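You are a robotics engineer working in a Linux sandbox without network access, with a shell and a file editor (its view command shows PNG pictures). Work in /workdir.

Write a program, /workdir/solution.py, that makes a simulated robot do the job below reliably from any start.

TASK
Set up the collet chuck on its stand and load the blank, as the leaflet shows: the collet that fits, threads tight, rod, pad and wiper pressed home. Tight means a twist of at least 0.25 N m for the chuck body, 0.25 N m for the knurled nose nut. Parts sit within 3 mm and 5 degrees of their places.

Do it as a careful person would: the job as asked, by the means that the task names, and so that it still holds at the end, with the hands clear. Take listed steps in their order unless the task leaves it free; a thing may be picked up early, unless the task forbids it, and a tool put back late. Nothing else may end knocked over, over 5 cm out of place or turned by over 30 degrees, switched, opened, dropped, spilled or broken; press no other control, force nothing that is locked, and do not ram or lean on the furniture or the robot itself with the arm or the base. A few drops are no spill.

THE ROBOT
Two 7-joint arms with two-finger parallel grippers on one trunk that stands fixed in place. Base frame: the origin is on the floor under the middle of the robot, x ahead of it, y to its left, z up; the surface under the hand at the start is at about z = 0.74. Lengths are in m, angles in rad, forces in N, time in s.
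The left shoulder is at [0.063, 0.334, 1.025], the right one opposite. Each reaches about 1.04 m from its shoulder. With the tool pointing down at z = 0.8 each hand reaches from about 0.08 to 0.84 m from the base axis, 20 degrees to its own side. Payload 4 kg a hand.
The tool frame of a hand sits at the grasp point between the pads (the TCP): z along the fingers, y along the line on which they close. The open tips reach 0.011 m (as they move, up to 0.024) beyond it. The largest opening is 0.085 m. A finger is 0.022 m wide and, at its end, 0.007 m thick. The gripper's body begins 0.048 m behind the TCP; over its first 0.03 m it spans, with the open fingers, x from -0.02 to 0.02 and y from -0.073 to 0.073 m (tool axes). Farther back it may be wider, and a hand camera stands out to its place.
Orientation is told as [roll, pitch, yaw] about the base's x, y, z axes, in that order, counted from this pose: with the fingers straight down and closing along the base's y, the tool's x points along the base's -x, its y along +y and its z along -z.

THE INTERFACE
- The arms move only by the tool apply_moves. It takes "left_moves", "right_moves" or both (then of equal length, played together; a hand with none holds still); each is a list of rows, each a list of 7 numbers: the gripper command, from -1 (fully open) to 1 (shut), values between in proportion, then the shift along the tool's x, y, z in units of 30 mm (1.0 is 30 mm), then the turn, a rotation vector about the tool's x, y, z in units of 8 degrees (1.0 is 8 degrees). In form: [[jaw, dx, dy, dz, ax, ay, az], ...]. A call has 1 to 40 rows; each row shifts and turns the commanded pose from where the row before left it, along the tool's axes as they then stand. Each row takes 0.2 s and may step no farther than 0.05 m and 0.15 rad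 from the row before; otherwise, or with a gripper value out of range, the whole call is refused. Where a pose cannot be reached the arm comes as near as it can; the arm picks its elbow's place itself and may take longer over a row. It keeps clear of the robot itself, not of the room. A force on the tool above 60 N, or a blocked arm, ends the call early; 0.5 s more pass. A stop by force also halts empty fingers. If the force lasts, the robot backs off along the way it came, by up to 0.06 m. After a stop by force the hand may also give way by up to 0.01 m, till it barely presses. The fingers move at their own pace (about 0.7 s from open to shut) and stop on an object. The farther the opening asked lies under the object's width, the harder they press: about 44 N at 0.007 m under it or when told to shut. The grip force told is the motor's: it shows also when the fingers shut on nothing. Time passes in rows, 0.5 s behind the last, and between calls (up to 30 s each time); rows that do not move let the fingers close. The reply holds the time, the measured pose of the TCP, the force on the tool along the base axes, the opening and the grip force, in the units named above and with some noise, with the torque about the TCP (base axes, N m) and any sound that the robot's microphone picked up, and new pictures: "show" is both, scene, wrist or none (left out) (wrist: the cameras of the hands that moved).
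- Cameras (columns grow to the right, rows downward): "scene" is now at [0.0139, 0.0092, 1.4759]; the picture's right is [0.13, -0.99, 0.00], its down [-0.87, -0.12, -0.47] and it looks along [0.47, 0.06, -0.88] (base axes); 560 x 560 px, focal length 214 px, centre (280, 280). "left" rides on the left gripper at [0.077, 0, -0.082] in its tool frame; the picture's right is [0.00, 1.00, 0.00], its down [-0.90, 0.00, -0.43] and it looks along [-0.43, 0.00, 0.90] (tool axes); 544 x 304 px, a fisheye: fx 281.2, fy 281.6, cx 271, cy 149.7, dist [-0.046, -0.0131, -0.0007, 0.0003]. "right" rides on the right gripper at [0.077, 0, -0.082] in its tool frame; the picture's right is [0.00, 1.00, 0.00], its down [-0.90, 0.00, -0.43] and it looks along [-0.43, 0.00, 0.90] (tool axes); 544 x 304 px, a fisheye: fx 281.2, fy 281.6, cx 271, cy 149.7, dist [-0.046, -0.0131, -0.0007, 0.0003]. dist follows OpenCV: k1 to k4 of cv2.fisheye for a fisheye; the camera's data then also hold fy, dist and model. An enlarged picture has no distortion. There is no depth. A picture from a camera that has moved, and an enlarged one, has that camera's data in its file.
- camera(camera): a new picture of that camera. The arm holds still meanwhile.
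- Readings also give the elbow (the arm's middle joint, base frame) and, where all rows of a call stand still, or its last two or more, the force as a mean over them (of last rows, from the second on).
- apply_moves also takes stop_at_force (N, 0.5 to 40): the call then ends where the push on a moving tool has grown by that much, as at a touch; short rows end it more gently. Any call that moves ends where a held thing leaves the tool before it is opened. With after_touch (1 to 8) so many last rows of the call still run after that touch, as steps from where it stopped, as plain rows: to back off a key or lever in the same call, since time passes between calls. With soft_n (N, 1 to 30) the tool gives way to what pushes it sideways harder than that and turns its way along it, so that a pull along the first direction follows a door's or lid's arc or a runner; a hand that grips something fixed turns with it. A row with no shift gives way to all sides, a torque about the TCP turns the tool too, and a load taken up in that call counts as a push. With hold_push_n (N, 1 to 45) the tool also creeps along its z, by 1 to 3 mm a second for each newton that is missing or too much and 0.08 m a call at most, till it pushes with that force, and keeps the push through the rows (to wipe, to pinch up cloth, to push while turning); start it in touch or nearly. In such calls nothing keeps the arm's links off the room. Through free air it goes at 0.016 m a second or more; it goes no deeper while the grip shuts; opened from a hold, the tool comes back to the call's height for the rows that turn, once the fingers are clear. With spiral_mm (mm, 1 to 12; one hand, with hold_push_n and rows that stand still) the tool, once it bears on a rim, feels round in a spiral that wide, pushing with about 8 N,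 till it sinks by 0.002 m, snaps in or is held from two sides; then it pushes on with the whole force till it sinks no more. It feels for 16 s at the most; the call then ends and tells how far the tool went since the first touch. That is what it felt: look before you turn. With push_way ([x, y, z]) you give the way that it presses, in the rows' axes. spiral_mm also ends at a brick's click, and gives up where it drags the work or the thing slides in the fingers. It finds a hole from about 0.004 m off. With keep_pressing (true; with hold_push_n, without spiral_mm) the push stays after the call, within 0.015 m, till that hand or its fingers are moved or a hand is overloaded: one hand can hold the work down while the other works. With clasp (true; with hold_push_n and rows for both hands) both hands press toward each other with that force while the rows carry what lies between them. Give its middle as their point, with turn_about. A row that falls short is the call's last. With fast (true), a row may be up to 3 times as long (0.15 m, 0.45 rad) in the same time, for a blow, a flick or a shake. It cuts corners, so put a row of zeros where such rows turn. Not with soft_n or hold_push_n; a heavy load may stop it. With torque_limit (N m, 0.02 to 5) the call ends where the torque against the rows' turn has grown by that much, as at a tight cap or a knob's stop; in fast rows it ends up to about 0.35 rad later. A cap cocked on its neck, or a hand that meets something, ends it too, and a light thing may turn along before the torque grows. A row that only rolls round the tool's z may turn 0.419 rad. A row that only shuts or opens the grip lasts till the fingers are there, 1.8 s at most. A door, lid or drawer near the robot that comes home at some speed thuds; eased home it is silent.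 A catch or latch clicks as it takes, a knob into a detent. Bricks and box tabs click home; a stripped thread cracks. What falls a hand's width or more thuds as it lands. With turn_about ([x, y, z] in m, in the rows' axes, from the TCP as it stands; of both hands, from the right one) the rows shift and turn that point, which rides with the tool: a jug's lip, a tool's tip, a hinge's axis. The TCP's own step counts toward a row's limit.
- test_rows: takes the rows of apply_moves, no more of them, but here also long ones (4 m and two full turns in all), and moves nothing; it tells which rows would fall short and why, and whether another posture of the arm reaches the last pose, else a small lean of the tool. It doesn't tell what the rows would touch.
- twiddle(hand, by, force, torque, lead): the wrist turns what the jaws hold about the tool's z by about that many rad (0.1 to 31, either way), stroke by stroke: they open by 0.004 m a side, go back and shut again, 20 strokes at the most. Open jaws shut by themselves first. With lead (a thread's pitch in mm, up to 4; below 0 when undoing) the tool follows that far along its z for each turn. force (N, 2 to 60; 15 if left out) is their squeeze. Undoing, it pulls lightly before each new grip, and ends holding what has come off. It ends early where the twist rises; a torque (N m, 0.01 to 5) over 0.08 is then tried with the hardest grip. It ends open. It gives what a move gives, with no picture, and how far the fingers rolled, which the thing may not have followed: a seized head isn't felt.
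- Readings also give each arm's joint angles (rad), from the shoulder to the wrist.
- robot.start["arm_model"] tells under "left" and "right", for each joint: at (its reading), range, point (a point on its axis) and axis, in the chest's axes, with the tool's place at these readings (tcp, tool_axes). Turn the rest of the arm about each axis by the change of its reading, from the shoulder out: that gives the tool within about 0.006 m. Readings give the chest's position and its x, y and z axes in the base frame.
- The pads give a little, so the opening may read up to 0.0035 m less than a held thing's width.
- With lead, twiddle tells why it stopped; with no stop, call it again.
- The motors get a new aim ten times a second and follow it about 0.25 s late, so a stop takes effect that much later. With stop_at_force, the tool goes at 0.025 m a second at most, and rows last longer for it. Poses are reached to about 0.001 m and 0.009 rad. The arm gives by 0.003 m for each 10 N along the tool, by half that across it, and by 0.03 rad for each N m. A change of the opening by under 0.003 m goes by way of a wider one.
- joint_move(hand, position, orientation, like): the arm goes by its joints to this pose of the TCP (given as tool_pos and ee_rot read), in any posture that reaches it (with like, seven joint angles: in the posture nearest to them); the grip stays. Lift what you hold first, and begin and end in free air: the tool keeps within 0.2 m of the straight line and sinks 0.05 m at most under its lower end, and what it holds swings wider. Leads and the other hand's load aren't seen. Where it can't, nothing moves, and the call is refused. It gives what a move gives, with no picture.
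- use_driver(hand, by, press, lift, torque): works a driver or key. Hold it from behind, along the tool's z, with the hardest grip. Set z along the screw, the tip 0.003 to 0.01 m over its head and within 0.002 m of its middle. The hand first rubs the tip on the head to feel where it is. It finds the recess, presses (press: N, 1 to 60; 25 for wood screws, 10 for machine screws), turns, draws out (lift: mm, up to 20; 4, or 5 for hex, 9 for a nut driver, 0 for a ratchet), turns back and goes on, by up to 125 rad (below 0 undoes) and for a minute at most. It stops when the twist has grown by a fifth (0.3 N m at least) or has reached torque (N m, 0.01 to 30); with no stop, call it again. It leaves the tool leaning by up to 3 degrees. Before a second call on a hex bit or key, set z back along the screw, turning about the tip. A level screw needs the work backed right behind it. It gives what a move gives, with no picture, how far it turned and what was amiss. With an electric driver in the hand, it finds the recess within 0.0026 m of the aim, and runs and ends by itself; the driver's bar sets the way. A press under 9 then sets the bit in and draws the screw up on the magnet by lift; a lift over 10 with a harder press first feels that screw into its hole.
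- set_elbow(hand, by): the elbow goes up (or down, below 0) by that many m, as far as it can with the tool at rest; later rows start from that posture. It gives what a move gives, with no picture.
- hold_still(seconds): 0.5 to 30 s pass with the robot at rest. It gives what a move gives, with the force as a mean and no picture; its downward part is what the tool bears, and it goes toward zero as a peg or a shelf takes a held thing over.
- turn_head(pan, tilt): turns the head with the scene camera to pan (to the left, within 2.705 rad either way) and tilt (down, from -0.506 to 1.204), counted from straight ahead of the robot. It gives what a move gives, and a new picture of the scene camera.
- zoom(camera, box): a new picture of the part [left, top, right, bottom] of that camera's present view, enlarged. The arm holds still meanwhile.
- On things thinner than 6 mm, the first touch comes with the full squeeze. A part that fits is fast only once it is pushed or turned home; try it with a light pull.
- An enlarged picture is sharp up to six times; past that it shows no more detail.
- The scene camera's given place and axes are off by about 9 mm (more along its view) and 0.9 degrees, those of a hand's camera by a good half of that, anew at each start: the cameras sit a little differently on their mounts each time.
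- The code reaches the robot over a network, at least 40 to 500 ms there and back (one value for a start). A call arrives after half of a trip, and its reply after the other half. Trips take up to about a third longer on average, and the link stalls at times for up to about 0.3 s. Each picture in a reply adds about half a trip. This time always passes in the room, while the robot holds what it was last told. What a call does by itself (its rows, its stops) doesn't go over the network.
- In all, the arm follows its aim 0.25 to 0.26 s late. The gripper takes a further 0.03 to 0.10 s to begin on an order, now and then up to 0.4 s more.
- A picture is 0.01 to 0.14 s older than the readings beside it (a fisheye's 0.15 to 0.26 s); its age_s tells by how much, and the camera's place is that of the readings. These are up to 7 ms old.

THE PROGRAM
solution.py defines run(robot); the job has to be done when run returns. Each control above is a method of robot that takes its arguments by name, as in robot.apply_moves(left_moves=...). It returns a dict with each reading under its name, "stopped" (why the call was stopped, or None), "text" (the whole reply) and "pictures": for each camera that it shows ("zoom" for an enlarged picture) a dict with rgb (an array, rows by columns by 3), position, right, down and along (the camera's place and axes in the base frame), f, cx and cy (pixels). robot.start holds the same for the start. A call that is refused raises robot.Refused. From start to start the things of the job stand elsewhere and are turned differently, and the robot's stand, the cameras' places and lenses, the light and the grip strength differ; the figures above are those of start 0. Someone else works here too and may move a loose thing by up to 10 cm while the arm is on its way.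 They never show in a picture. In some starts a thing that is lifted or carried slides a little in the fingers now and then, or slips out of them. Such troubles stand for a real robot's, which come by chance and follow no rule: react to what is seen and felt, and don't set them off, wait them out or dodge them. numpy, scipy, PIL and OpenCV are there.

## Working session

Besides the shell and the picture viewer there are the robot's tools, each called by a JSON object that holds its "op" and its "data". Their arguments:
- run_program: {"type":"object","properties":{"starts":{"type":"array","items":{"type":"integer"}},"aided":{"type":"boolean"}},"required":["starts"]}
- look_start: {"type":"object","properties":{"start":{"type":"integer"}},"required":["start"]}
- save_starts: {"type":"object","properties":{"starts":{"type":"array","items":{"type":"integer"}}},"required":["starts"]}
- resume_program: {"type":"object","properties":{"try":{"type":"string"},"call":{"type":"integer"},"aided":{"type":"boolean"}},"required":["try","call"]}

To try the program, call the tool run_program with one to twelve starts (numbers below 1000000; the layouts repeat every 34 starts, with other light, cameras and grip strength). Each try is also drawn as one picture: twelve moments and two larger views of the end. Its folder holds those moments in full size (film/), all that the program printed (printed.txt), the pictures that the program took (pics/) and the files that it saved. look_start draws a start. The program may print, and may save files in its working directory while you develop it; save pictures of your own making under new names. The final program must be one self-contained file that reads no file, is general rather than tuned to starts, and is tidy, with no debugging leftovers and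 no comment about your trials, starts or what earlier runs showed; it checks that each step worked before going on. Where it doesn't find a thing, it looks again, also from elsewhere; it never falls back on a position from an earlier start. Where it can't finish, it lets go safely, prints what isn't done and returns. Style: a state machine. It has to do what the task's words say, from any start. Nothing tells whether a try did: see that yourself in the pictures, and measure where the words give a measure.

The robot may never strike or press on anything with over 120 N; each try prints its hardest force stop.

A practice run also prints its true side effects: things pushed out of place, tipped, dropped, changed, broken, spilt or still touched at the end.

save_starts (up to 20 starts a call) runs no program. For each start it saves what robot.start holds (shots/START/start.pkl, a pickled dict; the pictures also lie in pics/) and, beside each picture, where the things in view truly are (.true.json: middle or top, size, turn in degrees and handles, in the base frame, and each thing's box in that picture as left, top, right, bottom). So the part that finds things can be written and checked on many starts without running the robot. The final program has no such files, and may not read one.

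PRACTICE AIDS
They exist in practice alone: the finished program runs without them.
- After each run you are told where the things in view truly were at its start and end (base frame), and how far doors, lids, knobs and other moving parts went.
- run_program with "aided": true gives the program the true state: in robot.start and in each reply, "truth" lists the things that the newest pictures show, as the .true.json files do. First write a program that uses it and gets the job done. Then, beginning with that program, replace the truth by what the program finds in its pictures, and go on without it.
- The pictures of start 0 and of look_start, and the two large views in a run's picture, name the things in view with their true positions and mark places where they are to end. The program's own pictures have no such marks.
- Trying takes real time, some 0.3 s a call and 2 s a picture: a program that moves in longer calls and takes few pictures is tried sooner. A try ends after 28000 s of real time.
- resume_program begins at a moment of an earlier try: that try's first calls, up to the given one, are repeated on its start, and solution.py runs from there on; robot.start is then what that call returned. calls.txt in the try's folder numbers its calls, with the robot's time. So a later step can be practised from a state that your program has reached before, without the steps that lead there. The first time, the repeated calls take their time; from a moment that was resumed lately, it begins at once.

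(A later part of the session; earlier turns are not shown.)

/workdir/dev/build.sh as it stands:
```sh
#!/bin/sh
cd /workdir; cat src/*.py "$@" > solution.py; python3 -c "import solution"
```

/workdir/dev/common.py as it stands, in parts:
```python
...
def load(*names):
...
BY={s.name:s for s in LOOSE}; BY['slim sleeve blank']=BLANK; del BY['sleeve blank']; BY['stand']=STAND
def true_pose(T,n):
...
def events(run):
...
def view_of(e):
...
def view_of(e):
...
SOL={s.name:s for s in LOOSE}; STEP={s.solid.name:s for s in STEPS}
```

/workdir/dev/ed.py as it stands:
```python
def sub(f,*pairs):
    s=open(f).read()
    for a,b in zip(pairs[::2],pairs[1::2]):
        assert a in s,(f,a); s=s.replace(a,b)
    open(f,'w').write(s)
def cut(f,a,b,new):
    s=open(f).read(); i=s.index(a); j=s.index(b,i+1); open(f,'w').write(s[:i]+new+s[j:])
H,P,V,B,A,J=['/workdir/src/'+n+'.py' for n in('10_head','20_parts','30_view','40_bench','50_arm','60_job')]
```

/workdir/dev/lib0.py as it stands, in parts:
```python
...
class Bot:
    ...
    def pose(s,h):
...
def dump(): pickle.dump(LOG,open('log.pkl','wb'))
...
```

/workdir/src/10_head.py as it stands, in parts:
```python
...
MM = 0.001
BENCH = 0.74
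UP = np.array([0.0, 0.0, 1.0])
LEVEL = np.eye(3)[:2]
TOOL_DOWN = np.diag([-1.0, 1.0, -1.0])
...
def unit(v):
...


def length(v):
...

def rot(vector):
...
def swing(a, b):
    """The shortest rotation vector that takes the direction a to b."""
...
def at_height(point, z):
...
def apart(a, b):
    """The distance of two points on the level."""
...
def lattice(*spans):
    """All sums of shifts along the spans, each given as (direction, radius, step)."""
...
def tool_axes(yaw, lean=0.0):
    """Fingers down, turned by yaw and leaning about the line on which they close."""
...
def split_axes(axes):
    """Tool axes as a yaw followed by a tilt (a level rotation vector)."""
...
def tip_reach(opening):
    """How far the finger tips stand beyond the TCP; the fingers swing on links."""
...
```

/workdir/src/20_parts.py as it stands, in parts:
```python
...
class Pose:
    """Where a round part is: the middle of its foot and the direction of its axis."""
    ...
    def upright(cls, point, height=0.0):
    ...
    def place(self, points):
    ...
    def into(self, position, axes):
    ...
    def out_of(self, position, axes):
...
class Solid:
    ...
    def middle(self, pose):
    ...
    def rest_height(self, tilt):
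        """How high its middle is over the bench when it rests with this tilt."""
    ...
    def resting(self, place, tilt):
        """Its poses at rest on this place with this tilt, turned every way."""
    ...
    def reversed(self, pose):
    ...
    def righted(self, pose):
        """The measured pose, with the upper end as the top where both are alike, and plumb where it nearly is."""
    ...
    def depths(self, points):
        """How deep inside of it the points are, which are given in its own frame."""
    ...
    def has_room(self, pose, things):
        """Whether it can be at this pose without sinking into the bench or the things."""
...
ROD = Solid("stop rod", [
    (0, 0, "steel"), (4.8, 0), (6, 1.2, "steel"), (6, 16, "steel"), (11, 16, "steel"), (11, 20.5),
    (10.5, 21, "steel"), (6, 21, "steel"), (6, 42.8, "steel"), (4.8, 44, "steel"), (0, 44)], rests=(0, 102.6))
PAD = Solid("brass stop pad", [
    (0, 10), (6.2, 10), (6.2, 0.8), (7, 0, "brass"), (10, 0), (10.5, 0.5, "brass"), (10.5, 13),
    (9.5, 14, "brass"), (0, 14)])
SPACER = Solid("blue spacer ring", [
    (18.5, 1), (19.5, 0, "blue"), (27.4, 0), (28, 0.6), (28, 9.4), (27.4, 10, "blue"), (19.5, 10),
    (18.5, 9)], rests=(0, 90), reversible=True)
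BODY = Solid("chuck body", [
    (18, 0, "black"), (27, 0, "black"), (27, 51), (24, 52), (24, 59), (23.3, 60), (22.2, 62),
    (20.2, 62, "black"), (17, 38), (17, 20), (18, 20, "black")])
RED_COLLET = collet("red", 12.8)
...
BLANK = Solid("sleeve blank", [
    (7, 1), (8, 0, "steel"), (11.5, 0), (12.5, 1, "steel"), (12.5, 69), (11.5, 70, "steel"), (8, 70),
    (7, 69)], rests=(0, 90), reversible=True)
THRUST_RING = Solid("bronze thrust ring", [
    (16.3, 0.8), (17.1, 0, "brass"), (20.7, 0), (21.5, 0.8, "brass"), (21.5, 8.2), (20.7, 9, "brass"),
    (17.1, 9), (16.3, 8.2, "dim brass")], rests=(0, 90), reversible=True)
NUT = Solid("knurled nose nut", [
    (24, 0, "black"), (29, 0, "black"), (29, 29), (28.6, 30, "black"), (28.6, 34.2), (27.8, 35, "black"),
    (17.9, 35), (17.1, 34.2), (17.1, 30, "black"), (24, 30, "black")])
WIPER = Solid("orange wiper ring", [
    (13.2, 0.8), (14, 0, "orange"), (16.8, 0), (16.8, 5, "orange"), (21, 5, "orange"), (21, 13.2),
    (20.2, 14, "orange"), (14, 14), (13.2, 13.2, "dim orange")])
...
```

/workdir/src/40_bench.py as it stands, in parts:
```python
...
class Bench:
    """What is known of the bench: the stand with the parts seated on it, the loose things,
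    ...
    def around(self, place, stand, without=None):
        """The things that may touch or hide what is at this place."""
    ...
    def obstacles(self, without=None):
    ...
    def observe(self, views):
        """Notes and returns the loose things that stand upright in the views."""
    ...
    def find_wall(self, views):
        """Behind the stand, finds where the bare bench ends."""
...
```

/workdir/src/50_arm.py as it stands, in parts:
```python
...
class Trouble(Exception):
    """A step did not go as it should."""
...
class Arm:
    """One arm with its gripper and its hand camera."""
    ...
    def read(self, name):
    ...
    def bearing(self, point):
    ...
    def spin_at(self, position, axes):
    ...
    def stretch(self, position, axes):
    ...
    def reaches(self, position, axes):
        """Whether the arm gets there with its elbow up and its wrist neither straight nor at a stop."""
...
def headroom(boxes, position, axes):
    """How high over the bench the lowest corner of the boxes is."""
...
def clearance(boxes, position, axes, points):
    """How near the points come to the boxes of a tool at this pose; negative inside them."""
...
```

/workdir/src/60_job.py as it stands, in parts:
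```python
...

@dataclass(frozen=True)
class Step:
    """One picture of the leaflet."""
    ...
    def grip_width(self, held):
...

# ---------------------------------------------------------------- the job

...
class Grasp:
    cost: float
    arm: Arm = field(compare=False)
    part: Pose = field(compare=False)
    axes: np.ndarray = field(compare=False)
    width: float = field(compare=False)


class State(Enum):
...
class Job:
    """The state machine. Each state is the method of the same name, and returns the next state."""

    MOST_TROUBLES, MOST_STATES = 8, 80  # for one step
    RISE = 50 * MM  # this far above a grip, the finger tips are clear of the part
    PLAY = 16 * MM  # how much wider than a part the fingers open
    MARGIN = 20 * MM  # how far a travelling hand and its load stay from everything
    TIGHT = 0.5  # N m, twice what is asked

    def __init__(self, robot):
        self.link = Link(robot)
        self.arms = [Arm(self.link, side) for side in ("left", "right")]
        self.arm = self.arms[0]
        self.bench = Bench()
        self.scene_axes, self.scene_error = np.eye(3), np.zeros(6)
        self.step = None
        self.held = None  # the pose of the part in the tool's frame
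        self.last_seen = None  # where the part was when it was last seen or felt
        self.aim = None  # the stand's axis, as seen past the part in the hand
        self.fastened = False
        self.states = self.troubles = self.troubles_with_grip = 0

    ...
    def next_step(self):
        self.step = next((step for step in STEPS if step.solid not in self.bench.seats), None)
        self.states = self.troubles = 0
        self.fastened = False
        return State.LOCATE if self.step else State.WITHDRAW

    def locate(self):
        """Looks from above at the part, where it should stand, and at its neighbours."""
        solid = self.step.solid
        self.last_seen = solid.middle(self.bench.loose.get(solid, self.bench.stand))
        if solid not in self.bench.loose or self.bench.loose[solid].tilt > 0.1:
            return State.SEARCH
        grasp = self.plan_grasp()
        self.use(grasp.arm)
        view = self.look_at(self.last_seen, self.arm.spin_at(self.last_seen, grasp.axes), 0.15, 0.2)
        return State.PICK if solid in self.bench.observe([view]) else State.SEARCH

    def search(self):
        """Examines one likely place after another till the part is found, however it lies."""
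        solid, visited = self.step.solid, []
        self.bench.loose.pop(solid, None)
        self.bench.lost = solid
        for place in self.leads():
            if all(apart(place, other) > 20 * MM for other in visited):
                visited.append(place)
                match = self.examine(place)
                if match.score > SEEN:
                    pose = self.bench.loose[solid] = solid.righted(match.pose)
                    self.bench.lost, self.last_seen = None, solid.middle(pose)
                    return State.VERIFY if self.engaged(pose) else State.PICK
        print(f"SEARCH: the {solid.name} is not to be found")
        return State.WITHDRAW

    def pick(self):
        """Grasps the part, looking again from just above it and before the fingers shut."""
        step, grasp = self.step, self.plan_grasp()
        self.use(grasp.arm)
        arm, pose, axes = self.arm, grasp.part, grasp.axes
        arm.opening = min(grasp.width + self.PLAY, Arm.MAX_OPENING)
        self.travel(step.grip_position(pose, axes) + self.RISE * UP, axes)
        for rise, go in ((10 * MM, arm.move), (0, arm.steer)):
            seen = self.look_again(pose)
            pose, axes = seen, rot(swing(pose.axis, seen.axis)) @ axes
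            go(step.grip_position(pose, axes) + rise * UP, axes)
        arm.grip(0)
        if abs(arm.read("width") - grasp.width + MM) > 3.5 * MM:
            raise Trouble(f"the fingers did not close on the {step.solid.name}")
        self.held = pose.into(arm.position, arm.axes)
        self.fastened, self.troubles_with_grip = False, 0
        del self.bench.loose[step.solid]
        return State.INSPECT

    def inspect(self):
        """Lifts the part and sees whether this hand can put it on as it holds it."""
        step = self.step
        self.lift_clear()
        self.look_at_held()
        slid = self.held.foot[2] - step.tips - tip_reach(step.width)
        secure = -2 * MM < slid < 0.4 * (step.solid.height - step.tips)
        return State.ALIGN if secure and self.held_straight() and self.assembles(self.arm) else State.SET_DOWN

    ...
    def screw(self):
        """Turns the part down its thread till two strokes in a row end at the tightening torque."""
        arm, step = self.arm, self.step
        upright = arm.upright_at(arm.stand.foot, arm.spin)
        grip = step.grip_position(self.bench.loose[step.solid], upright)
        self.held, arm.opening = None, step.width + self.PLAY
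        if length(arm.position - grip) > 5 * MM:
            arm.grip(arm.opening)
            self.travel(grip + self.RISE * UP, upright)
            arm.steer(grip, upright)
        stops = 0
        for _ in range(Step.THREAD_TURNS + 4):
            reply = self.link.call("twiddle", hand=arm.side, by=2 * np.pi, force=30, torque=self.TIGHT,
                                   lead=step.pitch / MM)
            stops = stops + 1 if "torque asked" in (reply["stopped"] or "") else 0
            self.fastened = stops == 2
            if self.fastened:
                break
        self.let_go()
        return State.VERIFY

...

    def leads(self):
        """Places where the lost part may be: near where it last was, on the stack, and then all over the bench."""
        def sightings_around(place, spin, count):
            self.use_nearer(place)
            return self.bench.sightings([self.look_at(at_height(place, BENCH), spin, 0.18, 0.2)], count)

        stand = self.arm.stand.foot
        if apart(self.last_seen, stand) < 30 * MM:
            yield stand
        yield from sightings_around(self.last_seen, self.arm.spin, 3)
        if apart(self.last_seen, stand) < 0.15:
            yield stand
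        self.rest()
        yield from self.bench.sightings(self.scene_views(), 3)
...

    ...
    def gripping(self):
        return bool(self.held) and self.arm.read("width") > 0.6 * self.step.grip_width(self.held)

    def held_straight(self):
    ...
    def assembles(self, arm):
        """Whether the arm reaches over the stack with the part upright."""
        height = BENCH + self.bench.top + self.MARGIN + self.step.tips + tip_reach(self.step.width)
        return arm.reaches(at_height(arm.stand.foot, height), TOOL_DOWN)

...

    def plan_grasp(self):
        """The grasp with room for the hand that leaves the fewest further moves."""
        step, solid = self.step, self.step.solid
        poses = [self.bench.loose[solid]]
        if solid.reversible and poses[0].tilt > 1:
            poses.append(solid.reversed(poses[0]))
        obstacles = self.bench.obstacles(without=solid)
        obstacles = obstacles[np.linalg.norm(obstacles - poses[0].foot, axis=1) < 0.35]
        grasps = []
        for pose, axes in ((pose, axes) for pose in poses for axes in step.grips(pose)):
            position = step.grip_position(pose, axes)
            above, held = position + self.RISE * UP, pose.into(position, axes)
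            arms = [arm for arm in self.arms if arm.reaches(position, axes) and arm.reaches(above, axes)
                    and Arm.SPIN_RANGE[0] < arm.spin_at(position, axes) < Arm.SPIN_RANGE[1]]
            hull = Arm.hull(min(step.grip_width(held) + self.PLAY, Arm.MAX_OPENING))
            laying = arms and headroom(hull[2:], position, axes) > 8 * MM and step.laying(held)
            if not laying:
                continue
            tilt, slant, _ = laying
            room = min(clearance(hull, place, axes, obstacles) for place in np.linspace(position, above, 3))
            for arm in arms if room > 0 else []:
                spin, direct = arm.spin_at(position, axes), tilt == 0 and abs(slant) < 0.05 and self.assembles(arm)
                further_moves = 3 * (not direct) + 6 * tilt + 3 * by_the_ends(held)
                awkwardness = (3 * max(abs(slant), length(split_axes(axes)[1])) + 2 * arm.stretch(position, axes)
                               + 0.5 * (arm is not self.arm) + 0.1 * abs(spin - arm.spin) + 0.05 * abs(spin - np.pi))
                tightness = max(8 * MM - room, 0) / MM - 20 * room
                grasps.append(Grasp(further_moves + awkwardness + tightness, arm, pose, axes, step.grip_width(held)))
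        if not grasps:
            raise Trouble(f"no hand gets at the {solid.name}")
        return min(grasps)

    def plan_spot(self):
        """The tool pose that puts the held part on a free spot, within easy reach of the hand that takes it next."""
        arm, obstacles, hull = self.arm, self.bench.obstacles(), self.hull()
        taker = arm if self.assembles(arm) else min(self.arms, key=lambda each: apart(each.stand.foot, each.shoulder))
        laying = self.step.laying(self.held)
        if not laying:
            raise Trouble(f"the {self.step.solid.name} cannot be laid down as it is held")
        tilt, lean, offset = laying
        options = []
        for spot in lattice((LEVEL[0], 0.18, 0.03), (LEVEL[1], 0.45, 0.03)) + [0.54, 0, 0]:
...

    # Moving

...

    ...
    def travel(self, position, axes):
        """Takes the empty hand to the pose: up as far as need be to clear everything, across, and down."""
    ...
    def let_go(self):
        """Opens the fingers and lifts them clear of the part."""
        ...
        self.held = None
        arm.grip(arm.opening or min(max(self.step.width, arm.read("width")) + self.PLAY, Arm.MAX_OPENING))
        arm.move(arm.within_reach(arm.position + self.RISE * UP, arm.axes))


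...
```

```bash
cd /workdir && cp -r src src_v2 && cat > /tmp/e1.py <<'E'
exec(open('/workdir/dev/ed.py').read())
cut(J,'@dataclass(frozen=True)\nclass Step:','# ---------------------------------------------------------------- the job','''class Band:
    """Where the pads bear on a part: its width there, and the heights between which the finger tips end, in mm."""

    def __init__(self, width, low=0, high=0):
        self.width, self.low, self.high = width * MM, low * MM, high * MM


@dataclass(frozen=True)
class Step:
    """One picture of the leaflet."""
    solid: Solid
    seat: float  # the height of the part's foot over the bench when it is home
    band: Band  # by which it is put on
    spare_band: Band = None  # by which it may also be taken when it has fallen over
    pressed: bool = False
    pitch: float = 0.0  # of its thread

    THREAD_TURNS = 3

    @property
    def overhang(self):
        """How far the part's foot is from the TCP when it is held to be put on."""
        return self.band.low + tip_reach(self.band.width)

    def has_landed(self, pose):
        """Whether the part is down as far as it goes without being turned or pressed."""
        landing = self.seat + self.THREAD_TURNS * self.pitch + 3 * MM * self.pressed
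        return pose.foot[2] - BENCH < landing + 2 * MM

    def grips(self, pose):
        """Bands and tool axes that hold the part across its diameter, and by its ends where it lies on its side."""
        bands = [self.band, self.spare_band] if self.spare_band and pose.tilt > 0.1 else [self.band]
        if abs(pose.axis[2]) > 0.6:
            plain, ways = UP * np.sign(pose.axis[2]), product(bands, np.radians(np.arange(0, 360, 10)))
        else:
            plain, heading = at_height(pose.axis, 0), np.arctan2(pose.axis[1], pose.axis[0]) + np.array([0, np.pi])
            ways = [*product(bands, heading), *product([Band(self.solid.height / MM)], heading + np.pi / 2)]
        frame = rot(swing(plain, pose.axis))
        return [(band, frame @ tool_axes(yaw, lean)) for (band, yaw), lean in product(ways, np.arange(-10, 11) * 0.1)]

    def grip_position(self, pose, axes, band):
        """Where a tool with these axes has the part's axis cross the leading corner of its pads, above the bench."""
        across, closing, along = axes.T
        if by_the_ends(pose.into(pose.foot, axes)):
            end, onward = self.solid.middle(pose) + (self.solid.radius - 2 * MM) * along, along
        elif along @ pose.axis < 0.3:
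            end, onward = pose.along(band.low), -pose.axis
        else:
            end, onward = pose.along(band.high), pose.axis
        sine, cosine = across @ onward, along @ onward
        tip = end - 7 * MM * sine / max(cosine, abs(sine)) * across + 5 * MM * abs(sine) * along
        tip -= ((tip - end) @ onward + Arm.FINGER_HALF_WIDTH * abs(sine)) * onward
        position = tip - tip_reach(band.width) * along
        sunk = max(0, (1.5 + 8 * abs(closing[2])) * MM - headroom(Arm.hull(band.width)[:1], position, axes))
        return position + sunk * UP + min(sunk, 3 * MM) * at_height(onward, 0)

    def laying(self, held):
        """The most upright way to lay down the part so held: its tilt, the tool's lean and the TCP's place."""
        slant = np.arctan2(held.axis[0], -held.axis[2])
        ways = [(tilt, slant - np.copysign(tilt, slant)) for tilt in self.solid.rests]
        for tilt, lean in [(self.solid.rests[1], 0.0)] if by_the_ends(held) else ways:
            axes = tool_axes(0, lean)
            position = (BENCH + self.solid.rest_height(tilt)) * UP - axes @ self.solid.middle(held)
            if abs(lean) < 1.1 and headroom(Arm.hull(self.band.width)[2:], position, axes) > 8 * MM:
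                return tilt, lean, position
        return None


def by_the_ends(held):
    """Whether a part with this pose in the tool's frame has its axis on the line on which the fingers close."""
    return abs(held.axis[1]) > 0.5


STEPS = (
    Step(ROD, 48 * MM, Band(12, 24.5, 42), Band(22, 11, 26), pressed=True),
    Step(PAD, 82 * MM, Band(21, 2.5, 12), pressed=True),
    Step(SPACER, 40 * MM, Band(56, 2, 8)),
    Step(BODY, 50 * MM, Band(54, 22, 40), pitch=3.5 * MM),
    Step(RED_COLLET, 88 * MM, Band(43, 26, 37)),
    Step(BLANK, 96 * MM, Band(25, 40, 68), Band(25, 24, 46), pressed=True),
    Step(THRUST_RING, 124 * MM, Band(43, 2, 7)),
    Step(NUT, 103.5 * MM, Band(58, 8, 29), pitch=1.5 * MM),
    Step(WIPER, 133.5 * MM, Band(42, 7, 12), pressed=True),
)


''')
sub(J,'''    width: float = field(compare=False)
''','''    band: Band = field(compare=False)
    opening: float = field(compare=False)
''',
'''        arm.opening = min(grasp.width + self.PLAY, Arm.MAX_OPENING)
        self.travel(step.grip_position(pose, axes) + self.RISE * UP, axes)
''','''        self.tried.append(grasp)
        arm.opening = grasp.opening
        self.travel(step.grip_position(pose, axes, grasp.band) + self.RISE * UP, axes)
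''',
'go(step.grip_position(pose, axes) + rise * UP, axes)','go(step.grip_position(pose, axes, grasp.band) + rise * UP, axes)',
'grasp.width + MM','grasp.band.width + MM',
'''        self.held = pose.into(arm.position, arm.axes)
        self.fastened, self.troubles_with_grip = False, 0
''','''        self.held, self.held_width = pose.into(arm.position, arm.axes), arm.read("width")
        self.fastened, self.troubles_with_grip = False, 0
''',
'self.held.foot[2] - step.tips - tip_reach(step.width)','self.held.foot[2] - step.overhang',
'step.solid.height - step.tips','step.solid.height - step.band.low',
'step.grip_position(self.bench.loose[step.solid], upright)','step.grip_position(self.bench.loose[step.solid], upright, step.band)',
'None, step.width + self.PLAY','None, step.band.width + self.PLAY',
'self.arm.read("width") > 0.6 * self.step.grip_width(self.held)','self.arm.read("width") > 0.5 * self.held_width',
'self.step.tips + tip_reach(self.step.width)','self.step.overhang',
'max(self.step.width, arm.read("width"))','max(self.step.band.width, arm.read("width"))',
'''        self.last_seen = None  #''','''        self.held_width = 0.0
        self.tried = []  # the grasps tried in this step
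        self.last_seen = None  #''',
'''        self.states = self.troubles = 0
        self.fastened = False
''','''        self.states = self.troubles = 0
        self.fastened, self.tried = False, []
''',
'''        self.held = None
        if self.bench.stand:
''','''        elif self.step:
            self.let_go()
        if self.bench.stand:
''')
cut(J,'        for pose, axes in ((pose, axes) for pose in poses','        if not grasps:','''        for pose, (band, axes) in ((pose, grip) for pose in poses for grip in step.grips(pose)):
            position = step.grip_position(pose, axes, band)
            above, held = position + self.RISE * UP, pose.into(position, axes)
            arms = [arm for arm in self.arms if arm.reaches(position, axes) and arm.reaches(above, axes)
                    and Arm.SPIN_RANGE[0] < arm.spin_at(position, axes) < Arm.SPIN_RANGE[1]]
            hull = Arm.hull(band.width + self.LEAST_PLAY)
            laying = arms and headroom(hull[2:], position, axes) > 8 * MM and step.laying(held)
            if not laying or clearance(hull, position, axes, pose.place(solid.shell)) < MM:
                continue
            tilt, slant, _ = laying
            room = min(clearance(hull, place, axes, obstacles) for place in np.linspace(position, above, 3))
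            opening = min(band.width + min(self.LEAST_PLAY + room, self.PLAY), Arm.MAX_OPENING)
            repeated = sum(length(grasp.part.foot - pose.foot) < 5 * MM and length(grasp.axes - axes) < 0.5
                           for grasp in self.tried)
            for arm in arms if room > 0 else []:
                spin, direct = arm.spin_at(position, axes), tilt == 0 and abs(slant) < 0.05 and self.assembles(arm)
                further_moves = 3 * (not direct) + 6 * tilt + 3 * by_the_ends(held) + 2 * repeated
                awkwardness = (3 * max(abs(slant), length(split_axes(axes)[1])) + 2 * arm.stretch(position, axes)
                               + 0.5 * (arm is not self.arm) + 0.1 * abs(spin - arm.spin) + 0.05 * abs(spin - np.pi))
                tightness = max(13 * MM - room, 0) ** 2 / (4 * MM) ** 2 - 20 * room
                grasps.append(Grasp(further_moves + awkwardness + tightness, arm, pose, axes, band, opening))
''')
sub(J,"    PLAY = 16 * MM  # how much wider than a part the fingers open","    PLAY, LEAST_PLAY = 16 * MM, 5 * MM  # how much wider than a part the fingers open")
E
python3 /tmp/e1.py && dev/build.sh && cat > dev/t9.py <<'E'
exec(open('/workdir/dev/common.py').read())
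from multiprocessing import Pool
from collections import Counter
cv2.setNumThreads(1)
class R:
    class Refused(Exception): pass
def setup(n):
    try: return pickle.load(open(f'/tmp/bench{n}.pkl','rb'))
    except Exception: pass
    EV=events(f'011_start{n}') if n!=4 else events('008_start4')
    T=EV[-1]['truth']; T0={}
    for e in EV[:14]: T0.update(e['truth'])
    b=Bench(); b.stand=true_pose(T0,'stand'); b.find_wall([view_of(e) for e in EV[:8]])
    d=dict(stand=b.stand.foot,wall=b.wall,loose={BY[k].name:np.array(t['centre']) for k,t in T0.items() if k in BY})
    pickle.dump(d,open(f'/tmp/bench{n}.pkl','wb')); return d
def job_of(n,k):
    d=setup(n); r=R(); r.start=pickle.load(open(f'/workdir/shots/{n}/start.pkl','rb')); j=Job(r); b=j.bench
    b.stand=Pose.upright(d['stand']); b.wall=d['wall']; b.loose={SOL[s]:Pose.upright(p) for s,p in d['loose'].items()}
    for a in j.arms: a.stand=b.stand
    for s in STEPS[:k]: b.seats[s.solid]=s.seat; b.loose.pop(s.solid,None)
    j.step=STEPS[k]; return j
def case(a):
    n,k,seed=a; rng=np.random.default_rng(a); j=job_of(n,k); b=j.bench; so=j.step.solid; home=b.loose.pop(so).foot
    while 1:
        p=home+(b.stand.foot-home)*min(1,rng.uniform(0,1.3))+rng.normal(0,.04,3)
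        tilt=rng.choice(so.rests,p=[.2,.8] if len(so.rests)==2 else [.3,.35,.35]); ps=so.resting(p,tilt); pose=ps[rng.integers(len(ps))]
        if KDTree(b.obstacles()[:,:2]).query(pose.place(so.shell)[:,:2])[0].min()>.001 and apart(p,b.stand.foot)>.065 and so.has_room(pose,b.around(p,b.stand)): break
    b.loose[so]=pose; path=[]; p0=pose
    try:
        for it in range(5):
            g=j.plan_grasp(); j.arm=g.arm; pos=j.step.grip_position(g.part,g.axes,g.band); j.held=g.part.into(pos,g.axes); del b.loose[so]
            j.link.readings=dict(j.link.readings); j.link.readings[g.arm.side+'_tool_pos']=pos
            path.append(f"{'e' if by_the_ends(j.held) else 's' if g.band is not j.step.band else 'g'}{(g.opening-g.band.width)*1000:.0f}")
            if j.held_straight() and j.assembles(g.arm): return so.name,round(np.degrees(tilt)),'ok',path,a,so.middle(p0)-b.stand.foot
            b.loose[so]=so.righted(j.held.out_of(*j.plan_spot())); j.held=None
        return so.name,round(np.degrees(tilt)),'loop',path,a,so.middle(p0)-b.stand.foot
    except Trouble as t: return so.name,round(np.degrees(tilt)),str(t)[:14],path,a,so.middle(p0)-b.stand.foot
if __name__=='__main__':
    L=[1,2,3,5,6,7,8,9,10,11,12]
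    for n in L: setup(n)
    ks=[int(c) for c in sys.argv[1]]
    with Pool(2) as p: out=p.map(case,[(n,k,s) for n in L for k in ks for s in range(int(sys.argv[2]))],1)
    for k,v in sorted(Counter((o[0],o[1],o[2],len(o[3])) for o in out).items()): print(*k,':',v,end=' | ')
    print()
    for o in out:
        if o[2]!='ok': print(*o[:-1],o[-1][:2]*1000)
E
export OMP_NUM_THREADS=1; time python3 dev/t9.py 05 8
```

```text
sleeve blank 0 ok 1 : 22 | sleeve blank 0 ok 2 : 2 | sleeve blank 90 ok 2 : 55 | sleeve blank 90 ok 3 : 9 | stop rod 0 ok 1 : 14 | stop rod 0 ok 2 : 1 | stop rod 103 loop 5 : 4 | stop rod 103 no hand gets a 0 : 7 | stop rod 103 ok 2 : 22 | stop rod 103 ok 3 : 40 | 
stop rod 103 loop ['s16', 's16', 's16', 's16', 's16'] (1, 0, 1) [-69.34  81.76]
stop rod 103 loop ['s16', 's16', 's16', 's16', 's16'] (1, 0, 4) [122.24 116.92]
stop rod 103 loop ['g16', 's16', 's16', 's16', 's16'] (1, 0, 5) [ 58.89 139.83]
stop rod 103 no hand gets a [] (2, 0, 0) [64.2  61.13]
stop rod 103 no hand gets a [] (2, 0, 6) [68.4  39.55]
stop rod 103 no hand gets a [] (2, 0, 7) [87.2  21.41]
stop rod 103 no hand gets a [] (5, 0, 1) [61.52 42.9 ]
stop rod 103 no hand gets a [] (6, 0, 6) [195.94 244.47]
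stop rod 103 loop ['g12', 's16', 's16', 's16', 's16'] (9, 0, 0) [ 92.37 113.71]
stop rod 103 no hand gets a [] (9, 0, 4) [ 79.08 -11.75]
stop rod 103 no hand gets a [] (9, 0, 5) [-71.93  33.02]
real	2m10.861s
user	4m13.786s
sys	0m0.330s
```

```bash
cd /workdir && cat > /tmp/d1.py <<'E'
__name__='x'; exec(open('/workdir/dev/t9.py').read())
pg=Job.plan_grasp
def plan(self):
    so=self.step.solid; p=self.bench.loose[so]; print('  part',so.middle(p)*1000,p.axis,'stand',self.bench.stand.foot*1000)
    c=Counter(); ob=self.bench.obstacles(without=so); best=-1
    for band,axes in self.step.grips(p):
        pos=self.step.grip_position(p,axes,band); held=p.into(pos,axes); hull=Arm.hull(band.width+.005); w=round(band.width*1000)
        if not any(a.reaches(pos,axes) and a.reaches(pos+.05*UP,axes) for a in self.arms): c[w,'reach']+=1
        elif not any(a.reaches(pos,axes) and a.reaches(pos+.05*UP,axes) and .6<a.spin_at(pos,axes)<5.7 for a in self.arms): c[w,'spin']+=1
        elif headroom(hull[2:],pos,axes)<.008: c[w,'head']+=1
        elif not self.step.laying(held): c[w,'lay']+=1
        elif clearance(hull,pos,axes,p.place(so.shell))<MM: c[w,'own']+=1
        else:
            r=min(clearance(hull,q,axes,ob) for q in np.linspace(pos,pos+.05*UP,3)); c[w,'room' if r<0 else 'ok']+=1; best=max(best,r)
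    print('   ',dict(sorted(c.items())),round(best*1000,1))
    g=pg(self); pos=self.step.grip_position(g.part,g.axes,g.band); print('    ->',g.arm.side,round(g.cost,1),g.band.width,np.array(self.step.laying(g.part.into(pos,g.axes))[:2]),'assembles',[self.assembles(a) for a in self.arms]); return g
Job.plan_grasp=plan
for a in eval(sys.argv[1]): print(a); print(case(a)[2:4])
E
python3 /tmp/d1.py "[(1,0,1),(9,0,0),(2,0,0),(2,0,7),(5,0,1),(6,0,6),(9,0,4),(9,0,5)]" | cut -c1-260
```

```text
(1, 0, 1)
  part [525.66 241.76 750.41] [ 0.77 -0.6  -0.22] stand [595. 160. 740.]
    {(12, 'ok'): 3, (12, 'own'): 9, (12, 'reach'): 18, (12, 'spin'): 12, (22, 'ok'): 8, (22, 'reach'): 18, (22, 'room'): 4, (22, 'spin'): 12, (44, 'head'): 3, (44, 'own'): 37, (44, 'reach'): 2} 27.8
    -> left 14.6 0.022 [ 1.79 -0.02] assembles [True, False]
  part [360.   -60.   750.41] [ 0.79  0.58 -0.22] stand [595. 160. 740.]
    {(12, 'head'): 6, (12, 'ok'): 6, (12, 'own'): 29, (12, 'room'): 1, (22, 'head'): 6, (22, 'ok'): 30, (22, 'room'): 6, (44, 'head'): 4, (44, 'own'): 38} 40.0
    -> left 14.3 0.022 [ 1.79 -0.02] assembles [True, False]
  part [360.   -60.   750.41] [ 0.79  0.58 -0.22] stand [595. 160. 740.]
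    {(12, 'head'): 6, (12, 'ok'): 6, (12, 'own'): 29, (12, 'room'): 1, (22, 'head'): 6, (22, 'ok'): 30, (22, 'room'): 6, (44, 'head'): 4, (44, 'own'): 38} 40.0
    -> left 14.3 0.022 [ 1.79 -0.02] assembles [True, False]
  part [360.   -60.   750.41] [ 0.79  0.58 -0.22] stand [595. 160. 740.]
    {(12, 'head'): 6, (12, 'ok'): 6, (12, 'own'): 29, (12, 'room'): 1, (22, 'head'): 6, (22, 'ok'): 30, (22, 'room'): 6, (44, 'head'): 4, (44, 'own'): 38} 40.0
    -> left 14.3 0.022 [ 1.79 -0.02] assembles [True, False]
  part [360.   -60.   750.41] [ 0.79  0.58 -0.22] stand [595. 160. 740.]
    {(12, 'head'): 6, (12, 'ok'): 6, (12, 'own'): 29, (12, 'room'): 1, (22, 'head'): 6, (22, 'ok'): 30, (22, 'room'): 6, (44, 'head'): 4, (44, 'own'): 38} 40.0
    -> left 14.3 0.022 [ 1.79 -0.02] assembles [True, False]
('loop', ['s16', 's16', 's16', 's16', 's16'])
(9, 0, 0)
  part [687.37 123.71 750.41] [ 0.92 -0.32 -0.22] stand [595.  10. 740.]
    {(12, 'ok'): 1, (12, 'own'): 12, (12, 'reach'): 22, (12, 'room'): 1, (12, 'spin'): 6, (22, 'reach'): 22, (22, 'room'): 15, (22, 'spin'): 5, (44, 'own'): 6, (44, 'reach'): 30, (44, 'spin'): 6} 6.9
    -> left 17.6 0.012 [ 1.79 -0.02] assembles [True, True]
  part [570.   330.   750.41] [-0.01 -0.98 -0.22] stand [595.  10. 740.]
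    {(12, 'head'): 6, (12, 'ok'): 6, (12, 'own'): 28, (12, 'room'): 2, (22, 'head'): 6, (22, 'ok'): 33, (22, 'room'): 3, (44, 'head'): 2, (44, 'own'): 21, (44, 'reach'): 10, (44, 'spin'): 9} 40.0
    -> left 14.2 0.022 [ 1.79 -0.02] assembles [True, True]
  part [570.   330.   750.41] [-0.01 -0.98 -0.22] stand [595.  10. 740.]
    {(12, 'head'): 6, (12, 'ok'): 6, (12, 'own'): 28, (12, 'room'): 2, (22, 'head'): 6, (22, 'ok'): 33, (22, 'room'): 3, (44, 'head'): 2, (44, 'own'): 21, (44, 'reach'): 10, (44, 'spin'): 9} 40.0
    -> left 14.3 0.022 [ 1.79 -0.02] assembles [True, True]
  part [570.   330.   750.41] [-0.01 -0.98 -0.22] stand [595.  10. 740.]
    {(12, 'head'): 6, (12, 'ok'): 6, (12, 'own'): 28, (12, 'room'): 2, (22, 'head'): 6, (22, 'ok'): 33, (22, 'room'): 3, (44, 'head'): 2, (44, 'own'): 21, (44, 'reach'): 10, (44, 'spin'): 9} 40.0
    -> left 14.3 0.022 [ 1.79 -0.02] assembles [True, True]
  part [570.   330.   750.41] [-0.01 -0.98 -0.22] stand [595.  10. 740.]
    {(12, 'head'): 6, (12, 'ok'): 6, (12, 'own'): 28, (12, 'room'): 2, (22, 'head'): 6, (22, 'ok'): 33, (22, 'room'): 3, (44, 'head'): 2, (44, 'own'): 21, (44, 'reach'): 10, (44, 'spin'): 9} 40.0
    -> left 14.3 0.022 [ 1.79 -0.02] assembles [True, True]
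('loop', ['g12', 's16', 's16', 's16', 's16'])
(2, 0, 0)
  part [759.2  171.13 750.41] [-0.24 -0.95 -0.22] stand [695. 110. 740.]
    {(12, 'head'): 6, (12, 'own'): 7, (12, 'reach'): 28, (12, 'room'): 1, (22, 'head'): 6, (22, 'reach'): 30, (22, 'room'): 6, (44, 'head'): 2, (44, 'own'): 13, (44, 'reach'): 22, (44, 'spin'): 5} -16.1
('no hand gets a', [])
(2, 0, 7)
  part [782.2  131.41 750.41] [ 0.77 -0.6  -0.22] stand [695. 110. 740.]
    {(12, 'own'): 7, (12, 'reach'): 28, (12, 'spin'): 7, (22, 'reach'): 28, (22, 'room'): 7, (22, 'spin'): 7, (44, 'own'): 5, (44, 'reach'): 32, (44, 'spin'): 5} -0.6
('no hand gets a', [])
(5, 0, 1)
  part [656.52 -47.1  750.41] [ 0.39 -0.89 -0.22] stand [595. -90. 740.]
    {(12, 'head'): 3, (12, 'own'): 28, (12, 'reach'): 4, (12, 'room'): 7, (22, 'head'): 3, (22, 'reach'): 4, (22, 'room'): 35, (44, 'head'): 2, (44, 'own'): 17, (44, 'reach'): 18, (44, 'spin'): 5} -3.4
('no hand gets a', [])
(6, 0, 6)
  part [840.94 204.47 750.41] [ 0.24  0.95 -0.22] stand [645. -40. 740.]
    {(12, 'reach'): 42, (22, 'reach'): 42, (44, 'own'): 8, (44, 'reach'): 26, (44, 'spin'): 8} -1000
('no hand gets a', [])
(9, 0, 4)
  part [674.08  -1.75 750.41] [-0.77 -0.6  -0.22] stand [595.  10. 740.]
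    {(12, 'head'): 6, (12, 'own'): 13, (12, 'reach'): 14, (12, 'room'): 9, (22, 'head'): 6, (22, 'reach'): 14, (22, 'room'): 22, (44, 'head'): 2, (44, 'own'): 34, (44, 'reach'): 6} -1.7
('no hand gets a', [])
(9, 0, 5)
  part [523.07  43.02 750.41] [-0.08 -0.97 -0.22] stand [595.  10. 740.]
    {(12, 'head'): 6, (12, 'own'): 27, (12, 'room'): 9, (22, 'head'): 6, (22, 'room'): 36, (44, 'head'): 2, (44, 'own'): 29, (44, 'reach'): 8, (44, 'spin'): 3} -1.8
('no hand gets a', [])
```

```bash
cd /workdir && cat > /tmp/e1.py <<'E'
exec(open('/workdir/dev/ed.py').read())
sub(J,"    spare_band: Band = None  # by which it may also be taken when it has fallen over","    spare_bands: tuple = ()  # by which it may also be taken when it has fallen over",
"Band(22, 11, 26), pressed","(Band(12, 29, 42), Band(22, 11, 26)), pressed","Band(25, 24, 46), pressed","(Band(25, 24, 46),), pressed",
'''        return position + sunk * UP + min(sunk, 3 * MM) * at_height(onward, 0)
''','''        upward = unit(UP - closing[2] * closing)
        return position + sunk / upward[2] * upward + min(sunk, 3 * MM) * (onward - (onward @ upward) * upward)

    def pinched(self, held, band):
        """Whether the pads close on the band of the part so held, and on nothing else of it."""
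        heights = np.arange(0, self.solid.height, MM)
        across, _, along = (held.foot + np.outer(heights, held.axis)).T
        between = (np.abs(across) < Arm.FINGER_HALF_WIDTH - MM) & (along < tip_reach(band.width) - 1.5 * MM)
        on_band = self.solid.depths(np.outer(heights, UP) + [band.width / 2 - MM, 0, 0]) > 0
        gap = clearance(Arm.hull(band.width + 3 * MM), np.zeros(3), np.eye(3), held.place(self.solid.shell))
        return gap > MM and np.sum(between & (on_band | by_the_ends(held))) >= 3
''',
"if not laying or clearance(hull, position, axes, pose.place(solid.shell)) < MM:","if not laying or not step.pinched(held, band):")
cut(J,'        bands = [self.band, self.spare_band]','    def grip_position','''        bands = [self.band, *self.spare_bands] if pose.tilt > 0.1 else [self.band]
        if abs(pose.axis[2]) > 0.6:
            plain, ways = UP * np.sign(pose.axis[2]), product(bands, np.radians(np.arange(0, 360, 10)), [0])
        else:
            plain = unit(at_height(pose.axis, 0))
            headings = np.arctan2(plain[1], plain[0]) + np.array([0, np.pi])
            ways = [*product(bands, headings, np.arange(-2, 3) * 0.2),
                    *product([Band(self.solid.height / MM)], headings + np.pi / 2, [0])]
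        frame = rot(swing(plain, pose.axis))
        return [(band, frame @ rot(roll * plain) @ tool_axes(yaw, lean))
                for (band, yaw, roll), lean in product(ways, np.arange(-10, 11) * 0.1)]

''')
E
python3 /tmp/e1.py && dev/build.sh; export OMP_NUM_THREADS=1; time python3 dev/t9.py 0 8;  time python3 dev/t9.py 12345678 2
```

```text
stop rod 0 ok 1 : 14 | stop rod 0 ok 2 : 1 | stop rod 103 loop 5 : 3 | stop rod 103 no hand gets a 0 : 4 | stop rod 103 ok 2 : 24 | stop rod 103 ok 3 : 42 | 
stop rod 103 loop ['s16', 's16', 's16', 's16', 's16'] (1, 0, 1) [-69.34  81.76]
stop rod 103 loop ['s16', 's16', 's16', 's16', 's16'] (1, 0, 4) [122.24 116.92]
stop rod 103 loop ['g16', 's16', 's16', 's16', 's16'] (1, 0, 5) [ 58.89 139.83]
stop rod 103 no hand gets a [] (2, 0, 6) [68.4  39.55]
stop rod 103 no hand gets a [] (5, 0, 1) [61.52 42.9 ]
stop rod 103 no hand gets a [] (6, 0, 6) [195.94 244.47]
stop rod 103 no hand gets a [] (9, 0, 5) [-71.93  33.02]
blue spacer ring 0 ok 1 : 4 | blue spacer ring 0 ok 2 : 1 | blue spacer ring 90 ok 2 : 15 | blue spacer ring 90 ok 3 : 2 | brass stop pad 0 ok 1 : 4 | brass stop pad 90 ok 2 : 8 | brass stop pad 90 ok 3 : 2 | brass stop pad 180 ok 3 : 7 | brass stop pad 180 ok 4 : 1 | bronze thrust ring 0 ok 1 : 6 | bronze thrust ring 90 ok 2 : 15 | bronze thrust ring 90 ok 3 : 1 | chuck body 0 ok 1 : 8 | chuck body 90 ok 2 : 5 | chuck body 180 ok 3 : 9 | knurled nose nut 0 ok 1 : 3 | knurled nose nut 90 ok 2 : 10 | knurled nose nut 180 ok 3 : 9 | orange wiper ring 0 ok 1 : 3 | orange wiper ring 90 ok 2 : 2 | orange wiper ring 90 ok 3 : 7 | orange wiper ring 180 ok 3 : 9 | orange wiper ring 180 ok 4 : 1 | red band collet 0 ok 1 : 7 | red band collet 0 ok 2 : 1 | red band collet 76 ok 2 : 4 | red band collet 76 ok 3 : 2 | red band collet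 180 ok 3 : 7 | red band collet 180 ok 4 : 1 | sleeve blank 0 ok 1 : 4 | sleeve blank 0 ok 2 : 1 | sleeve blank 90 ok 2 : 17 | 
real	1m13.190s
user	2m23.319s
sys	0m0.124s

real	3m19.101s
user	6m32.962s
sys	0m0.124s
```

```bash
cd /workdir && cat > /tmp/e1.py <<'E'
exec(open('/workdir/dev/ed.py').read())
cut(J,'        heights = np.arange(0, self.solid.height, MM)','    def laying','''        if clearance(Arm.hull(band.width + 3 * MM), np.zeros(3), np.eye(3), held.place(self.solid.shell)) < MM:
            return False
        axis = np.outer(np.arange(0, self.solid.height, MM), UP)
        across, _, along = held.place(axis).T
        depths = np.minimum(Arm.FINGER_HALF_WIDTH - np.abs(across), tip_reach(band.width) - along)
        on_band = self.solid.depths(axis + [band.width / 2 - MM, 0, 0]) > 0
        return depths.min() > 0 if by_the_ends(held) else np.sum(depths[on_band] > 1.5 * MM) >= 3

''')
cut(J,'    def plan_grasp(self):','    # Moving','''    def plan_grasp(self):
        """The grasp with room for the hand that leaves the fewest further moves."""
        grasp = min(self.grasps(self.bench.loose[self.step.solid]), default=None)
        if not grasp:
            raise Trouble(f"no hand gets at the {self.step.solid.name}")
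        return grasp

    def grasps(self, part):
        """The grasps of the part at this pose for which there is reach and room."""
        step, solid = self.step, self.step.solid
        poses = [part, solid.reversed(part)] if solid.reversible and part.tilt > 1 else [part]
        obstacles = self.bench.obstacles(without=solid)
        obstacles = obstacles[np.linalg.norm(obstacles - part.foot, axis=1) < 0.35]
        for pose, (band, axes) in ((pose, grip) for pose in poses for grip in step.grips(pose)):
            position = step.grip_position(pose, axes, band)
            above, held = position + self.RISE * UP, pose.into(position, axes)
            arms = [arm for arm in self.arms if arm.reaches(position, axes) and arm.reaches(above, axes)
                    and Arm.SPIN_RANGE[0] < arm.spin_at(position, axes) < Arm.SPIN_RANGE[1]]
            hull = Arm.hull(band.width + self.LEAST_PLAY)
            laying = arms and headroom(hull[2:], position, axes) > 8 * MM and step.laying(held)
            if not laying or not step.pinched(held, band):
                continue
            tilt, slant, _ = laying
            room = min(clearance(hull, place, axes, obstacles) for place in np.linspace(position, above, 3))
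            opening = min(band.width + min(self.LEAST_PLAY + room, self.PLAY), Arm.MAX_OPENING)
            repeated = sum(length(grasp.part.foot - pose.foot) < 5 * MM and length(grasp.axes - axes) < 0.5
                           for grasp in self.tried)
            for arm in arms if room > 0 else []:
                spin, direct = arm.spin_at(position, axes), tilt == 0 and abs(slant) < 0.05 and self.assembles(arm)
                further_moves = 3 * (not direct) + 6 * tilt + 3 * by_the_ends(held) + 2 * repeated
                awkwardness = (3 * max(abs(slant), length(split_axes(axes)[1])) + 2 * arm.stretch(position, axes)
                               + 4 * abs(axes[2, 1] - pose.axis[2] * held.axis[1])
                               + 0.5 * (arm is not self.arm) + 0.1 * abs(spin - arm.spin) + 0.05 * abs(spin - np.pi))
                tightness = max(13 * MM - room, 0) ** 2 / (4 * MM) ** 2 - 20 * room
                yield Grasp(further_moves + awkwardness + tightness, arm, pose, axes, band, opening)

    def plan_spot(self):
        """The tool pose that puts the held part on a free spot where it can well be taken again."""
        solid, obstacles, hull, options = self.step.solid, self.bench.obstacles(), self.hull(), []
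        for cost, position, axes in sorted(self.spots(obstacles), key=lambda spot: spot[0]):
            new = all(apart(position, other) + 0.05 * length(axes - turned) > 0.08 for _, other, turned in options)
            if new and clearance(hull, position, axes, obstacles) > 30 * MM:
                grasps = self.grasps(solid.righted(self.held.out_of(position, axes)))
                options.append((3 * cost + min((grasp.cost for grasp in grasps), default=100), position, axes))
            if len(options) == 6:
                break
        if not options:
            raise Trouble("there is no free spot within reach")
        return min(options, key=lambda option: option[0])[1:]

    def spots(self, obstacles):
        """Tool poses, each with a cost, that lay the held part down within reach of the hand that takes it next."""
        arm, laying = self.arm, self.step.laying(self.held)
        taker = arm if self.assembles(arm) else min(self.arms, key=lambda each: apart(each.stand.foot, each.shoulder))
        if not laying:
            raise Trouble(f"the {self.step.solid.name} cannot be laid down as it is held")
        tilt, lean, offset = laying
        for spot in lattice((LEVEL[0], 0.18, 0.03), (LEVEL[1], 0.45, 0.03)) + [0.54, 0, 0]:
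            room = np.linalg.norm((obstacles - spot)[:, :2], axis=1).min()
            if room < 0.06 or not taker.reaches(at_height(spot, BENCH + 0.25), TOOL_DOWN):
                continue
            outward = at_height(spot - arm.shoulder, 0)
            for spin in np.linspace(0.8, 5.5, 13):
                yaw = arm.bearing(spot) - spin
                position, axes = spot + rot(UP * yaw) @ offset, tool_axes(yaw, lean)
                if arm.reaches(position, axes) and arm.reaches(position + 0.1 * UP, axes):
                    hard_to_raise = abs(unit(outward) @ axes @ self.held.axis) + 3 * abs(length(outward) - 0.5)
                    cost = (length(position - arm.position) + length(position - arm.stand.foot)
                            + 20 * max(0.11 - room, 0) + 0.1 * abs(spin - arm.spin) + tilt * hard_to_raise)
                    yield cost, position, axes

''')
sub(J,"+ 4 * abs(axes[2, 1] - pose.axis[2] * held.axis[1])\n                               + 0.5 * (arm is not self.arm) + 0.1","+ 4 * abs(axes[2, 1]) + 0.5 * (arm is not self.arm)\n                               + 0.1")
E
python3 /tmp/e1.py && dev/build.sh; export OMP_NUM_THREADS=1; time python3 dev/t9.py 0 8
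```

```text
stop rod 0 ok 1 : 14 | stop rod 0 ok 2 : 1 | stop rod 103 no hand gets a 0 : 1 | stop rod 103 ok 2 : 24 | stop rod 103 ok 3 : 48 | 
stop rod 103 no hand gets a [] (2, 0, 6) [68.4  39.55]
real	4m55.862s
user	9m43.621s
sys	0m0.142s
```

```bash
cd /workdir && cat > /tmp/e1.py <<'E'
exec(open('/workdir/dev/ed.py').read())
sub(J,'''        return State.PICK if solid in self.bench.observe([view]) else State.SEARCH
''','''        if solid in self.bench.observe([view]):
            return State.PICK
        del self.bench.loose[solid]
        return State.SEARCH
''','''        self.bench.loose.pop(solid, None)
        self.bench.lost = solid
        for place in self.leads():
''','''        left_there = bool(self.bench.loose.pop(solid, None))
        self.bench.lost = solid
        for place in self.leads(left_there):
''','''    def leads(self):
        """Places where the lost part may be: near where it last was, on the stack, and then all over the bench."""
''','''    def leads(self, left_there):
        """Places where the lost part may be: at or near where it last was, on the stack, then all over the bench."""
''','''            yield stand
        yield from sightings_around(self.last_seen, self.arm.spin, 3)
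''','''            yield stand
        if left_there:
            yield self.last_seen
        yield from sightings_around(self.last_seen, self.arm.spin, 3)
''')
E
python3 /tmp/e1.py && dev/build.sh dev/logger.py
```

```text
(no output)
```

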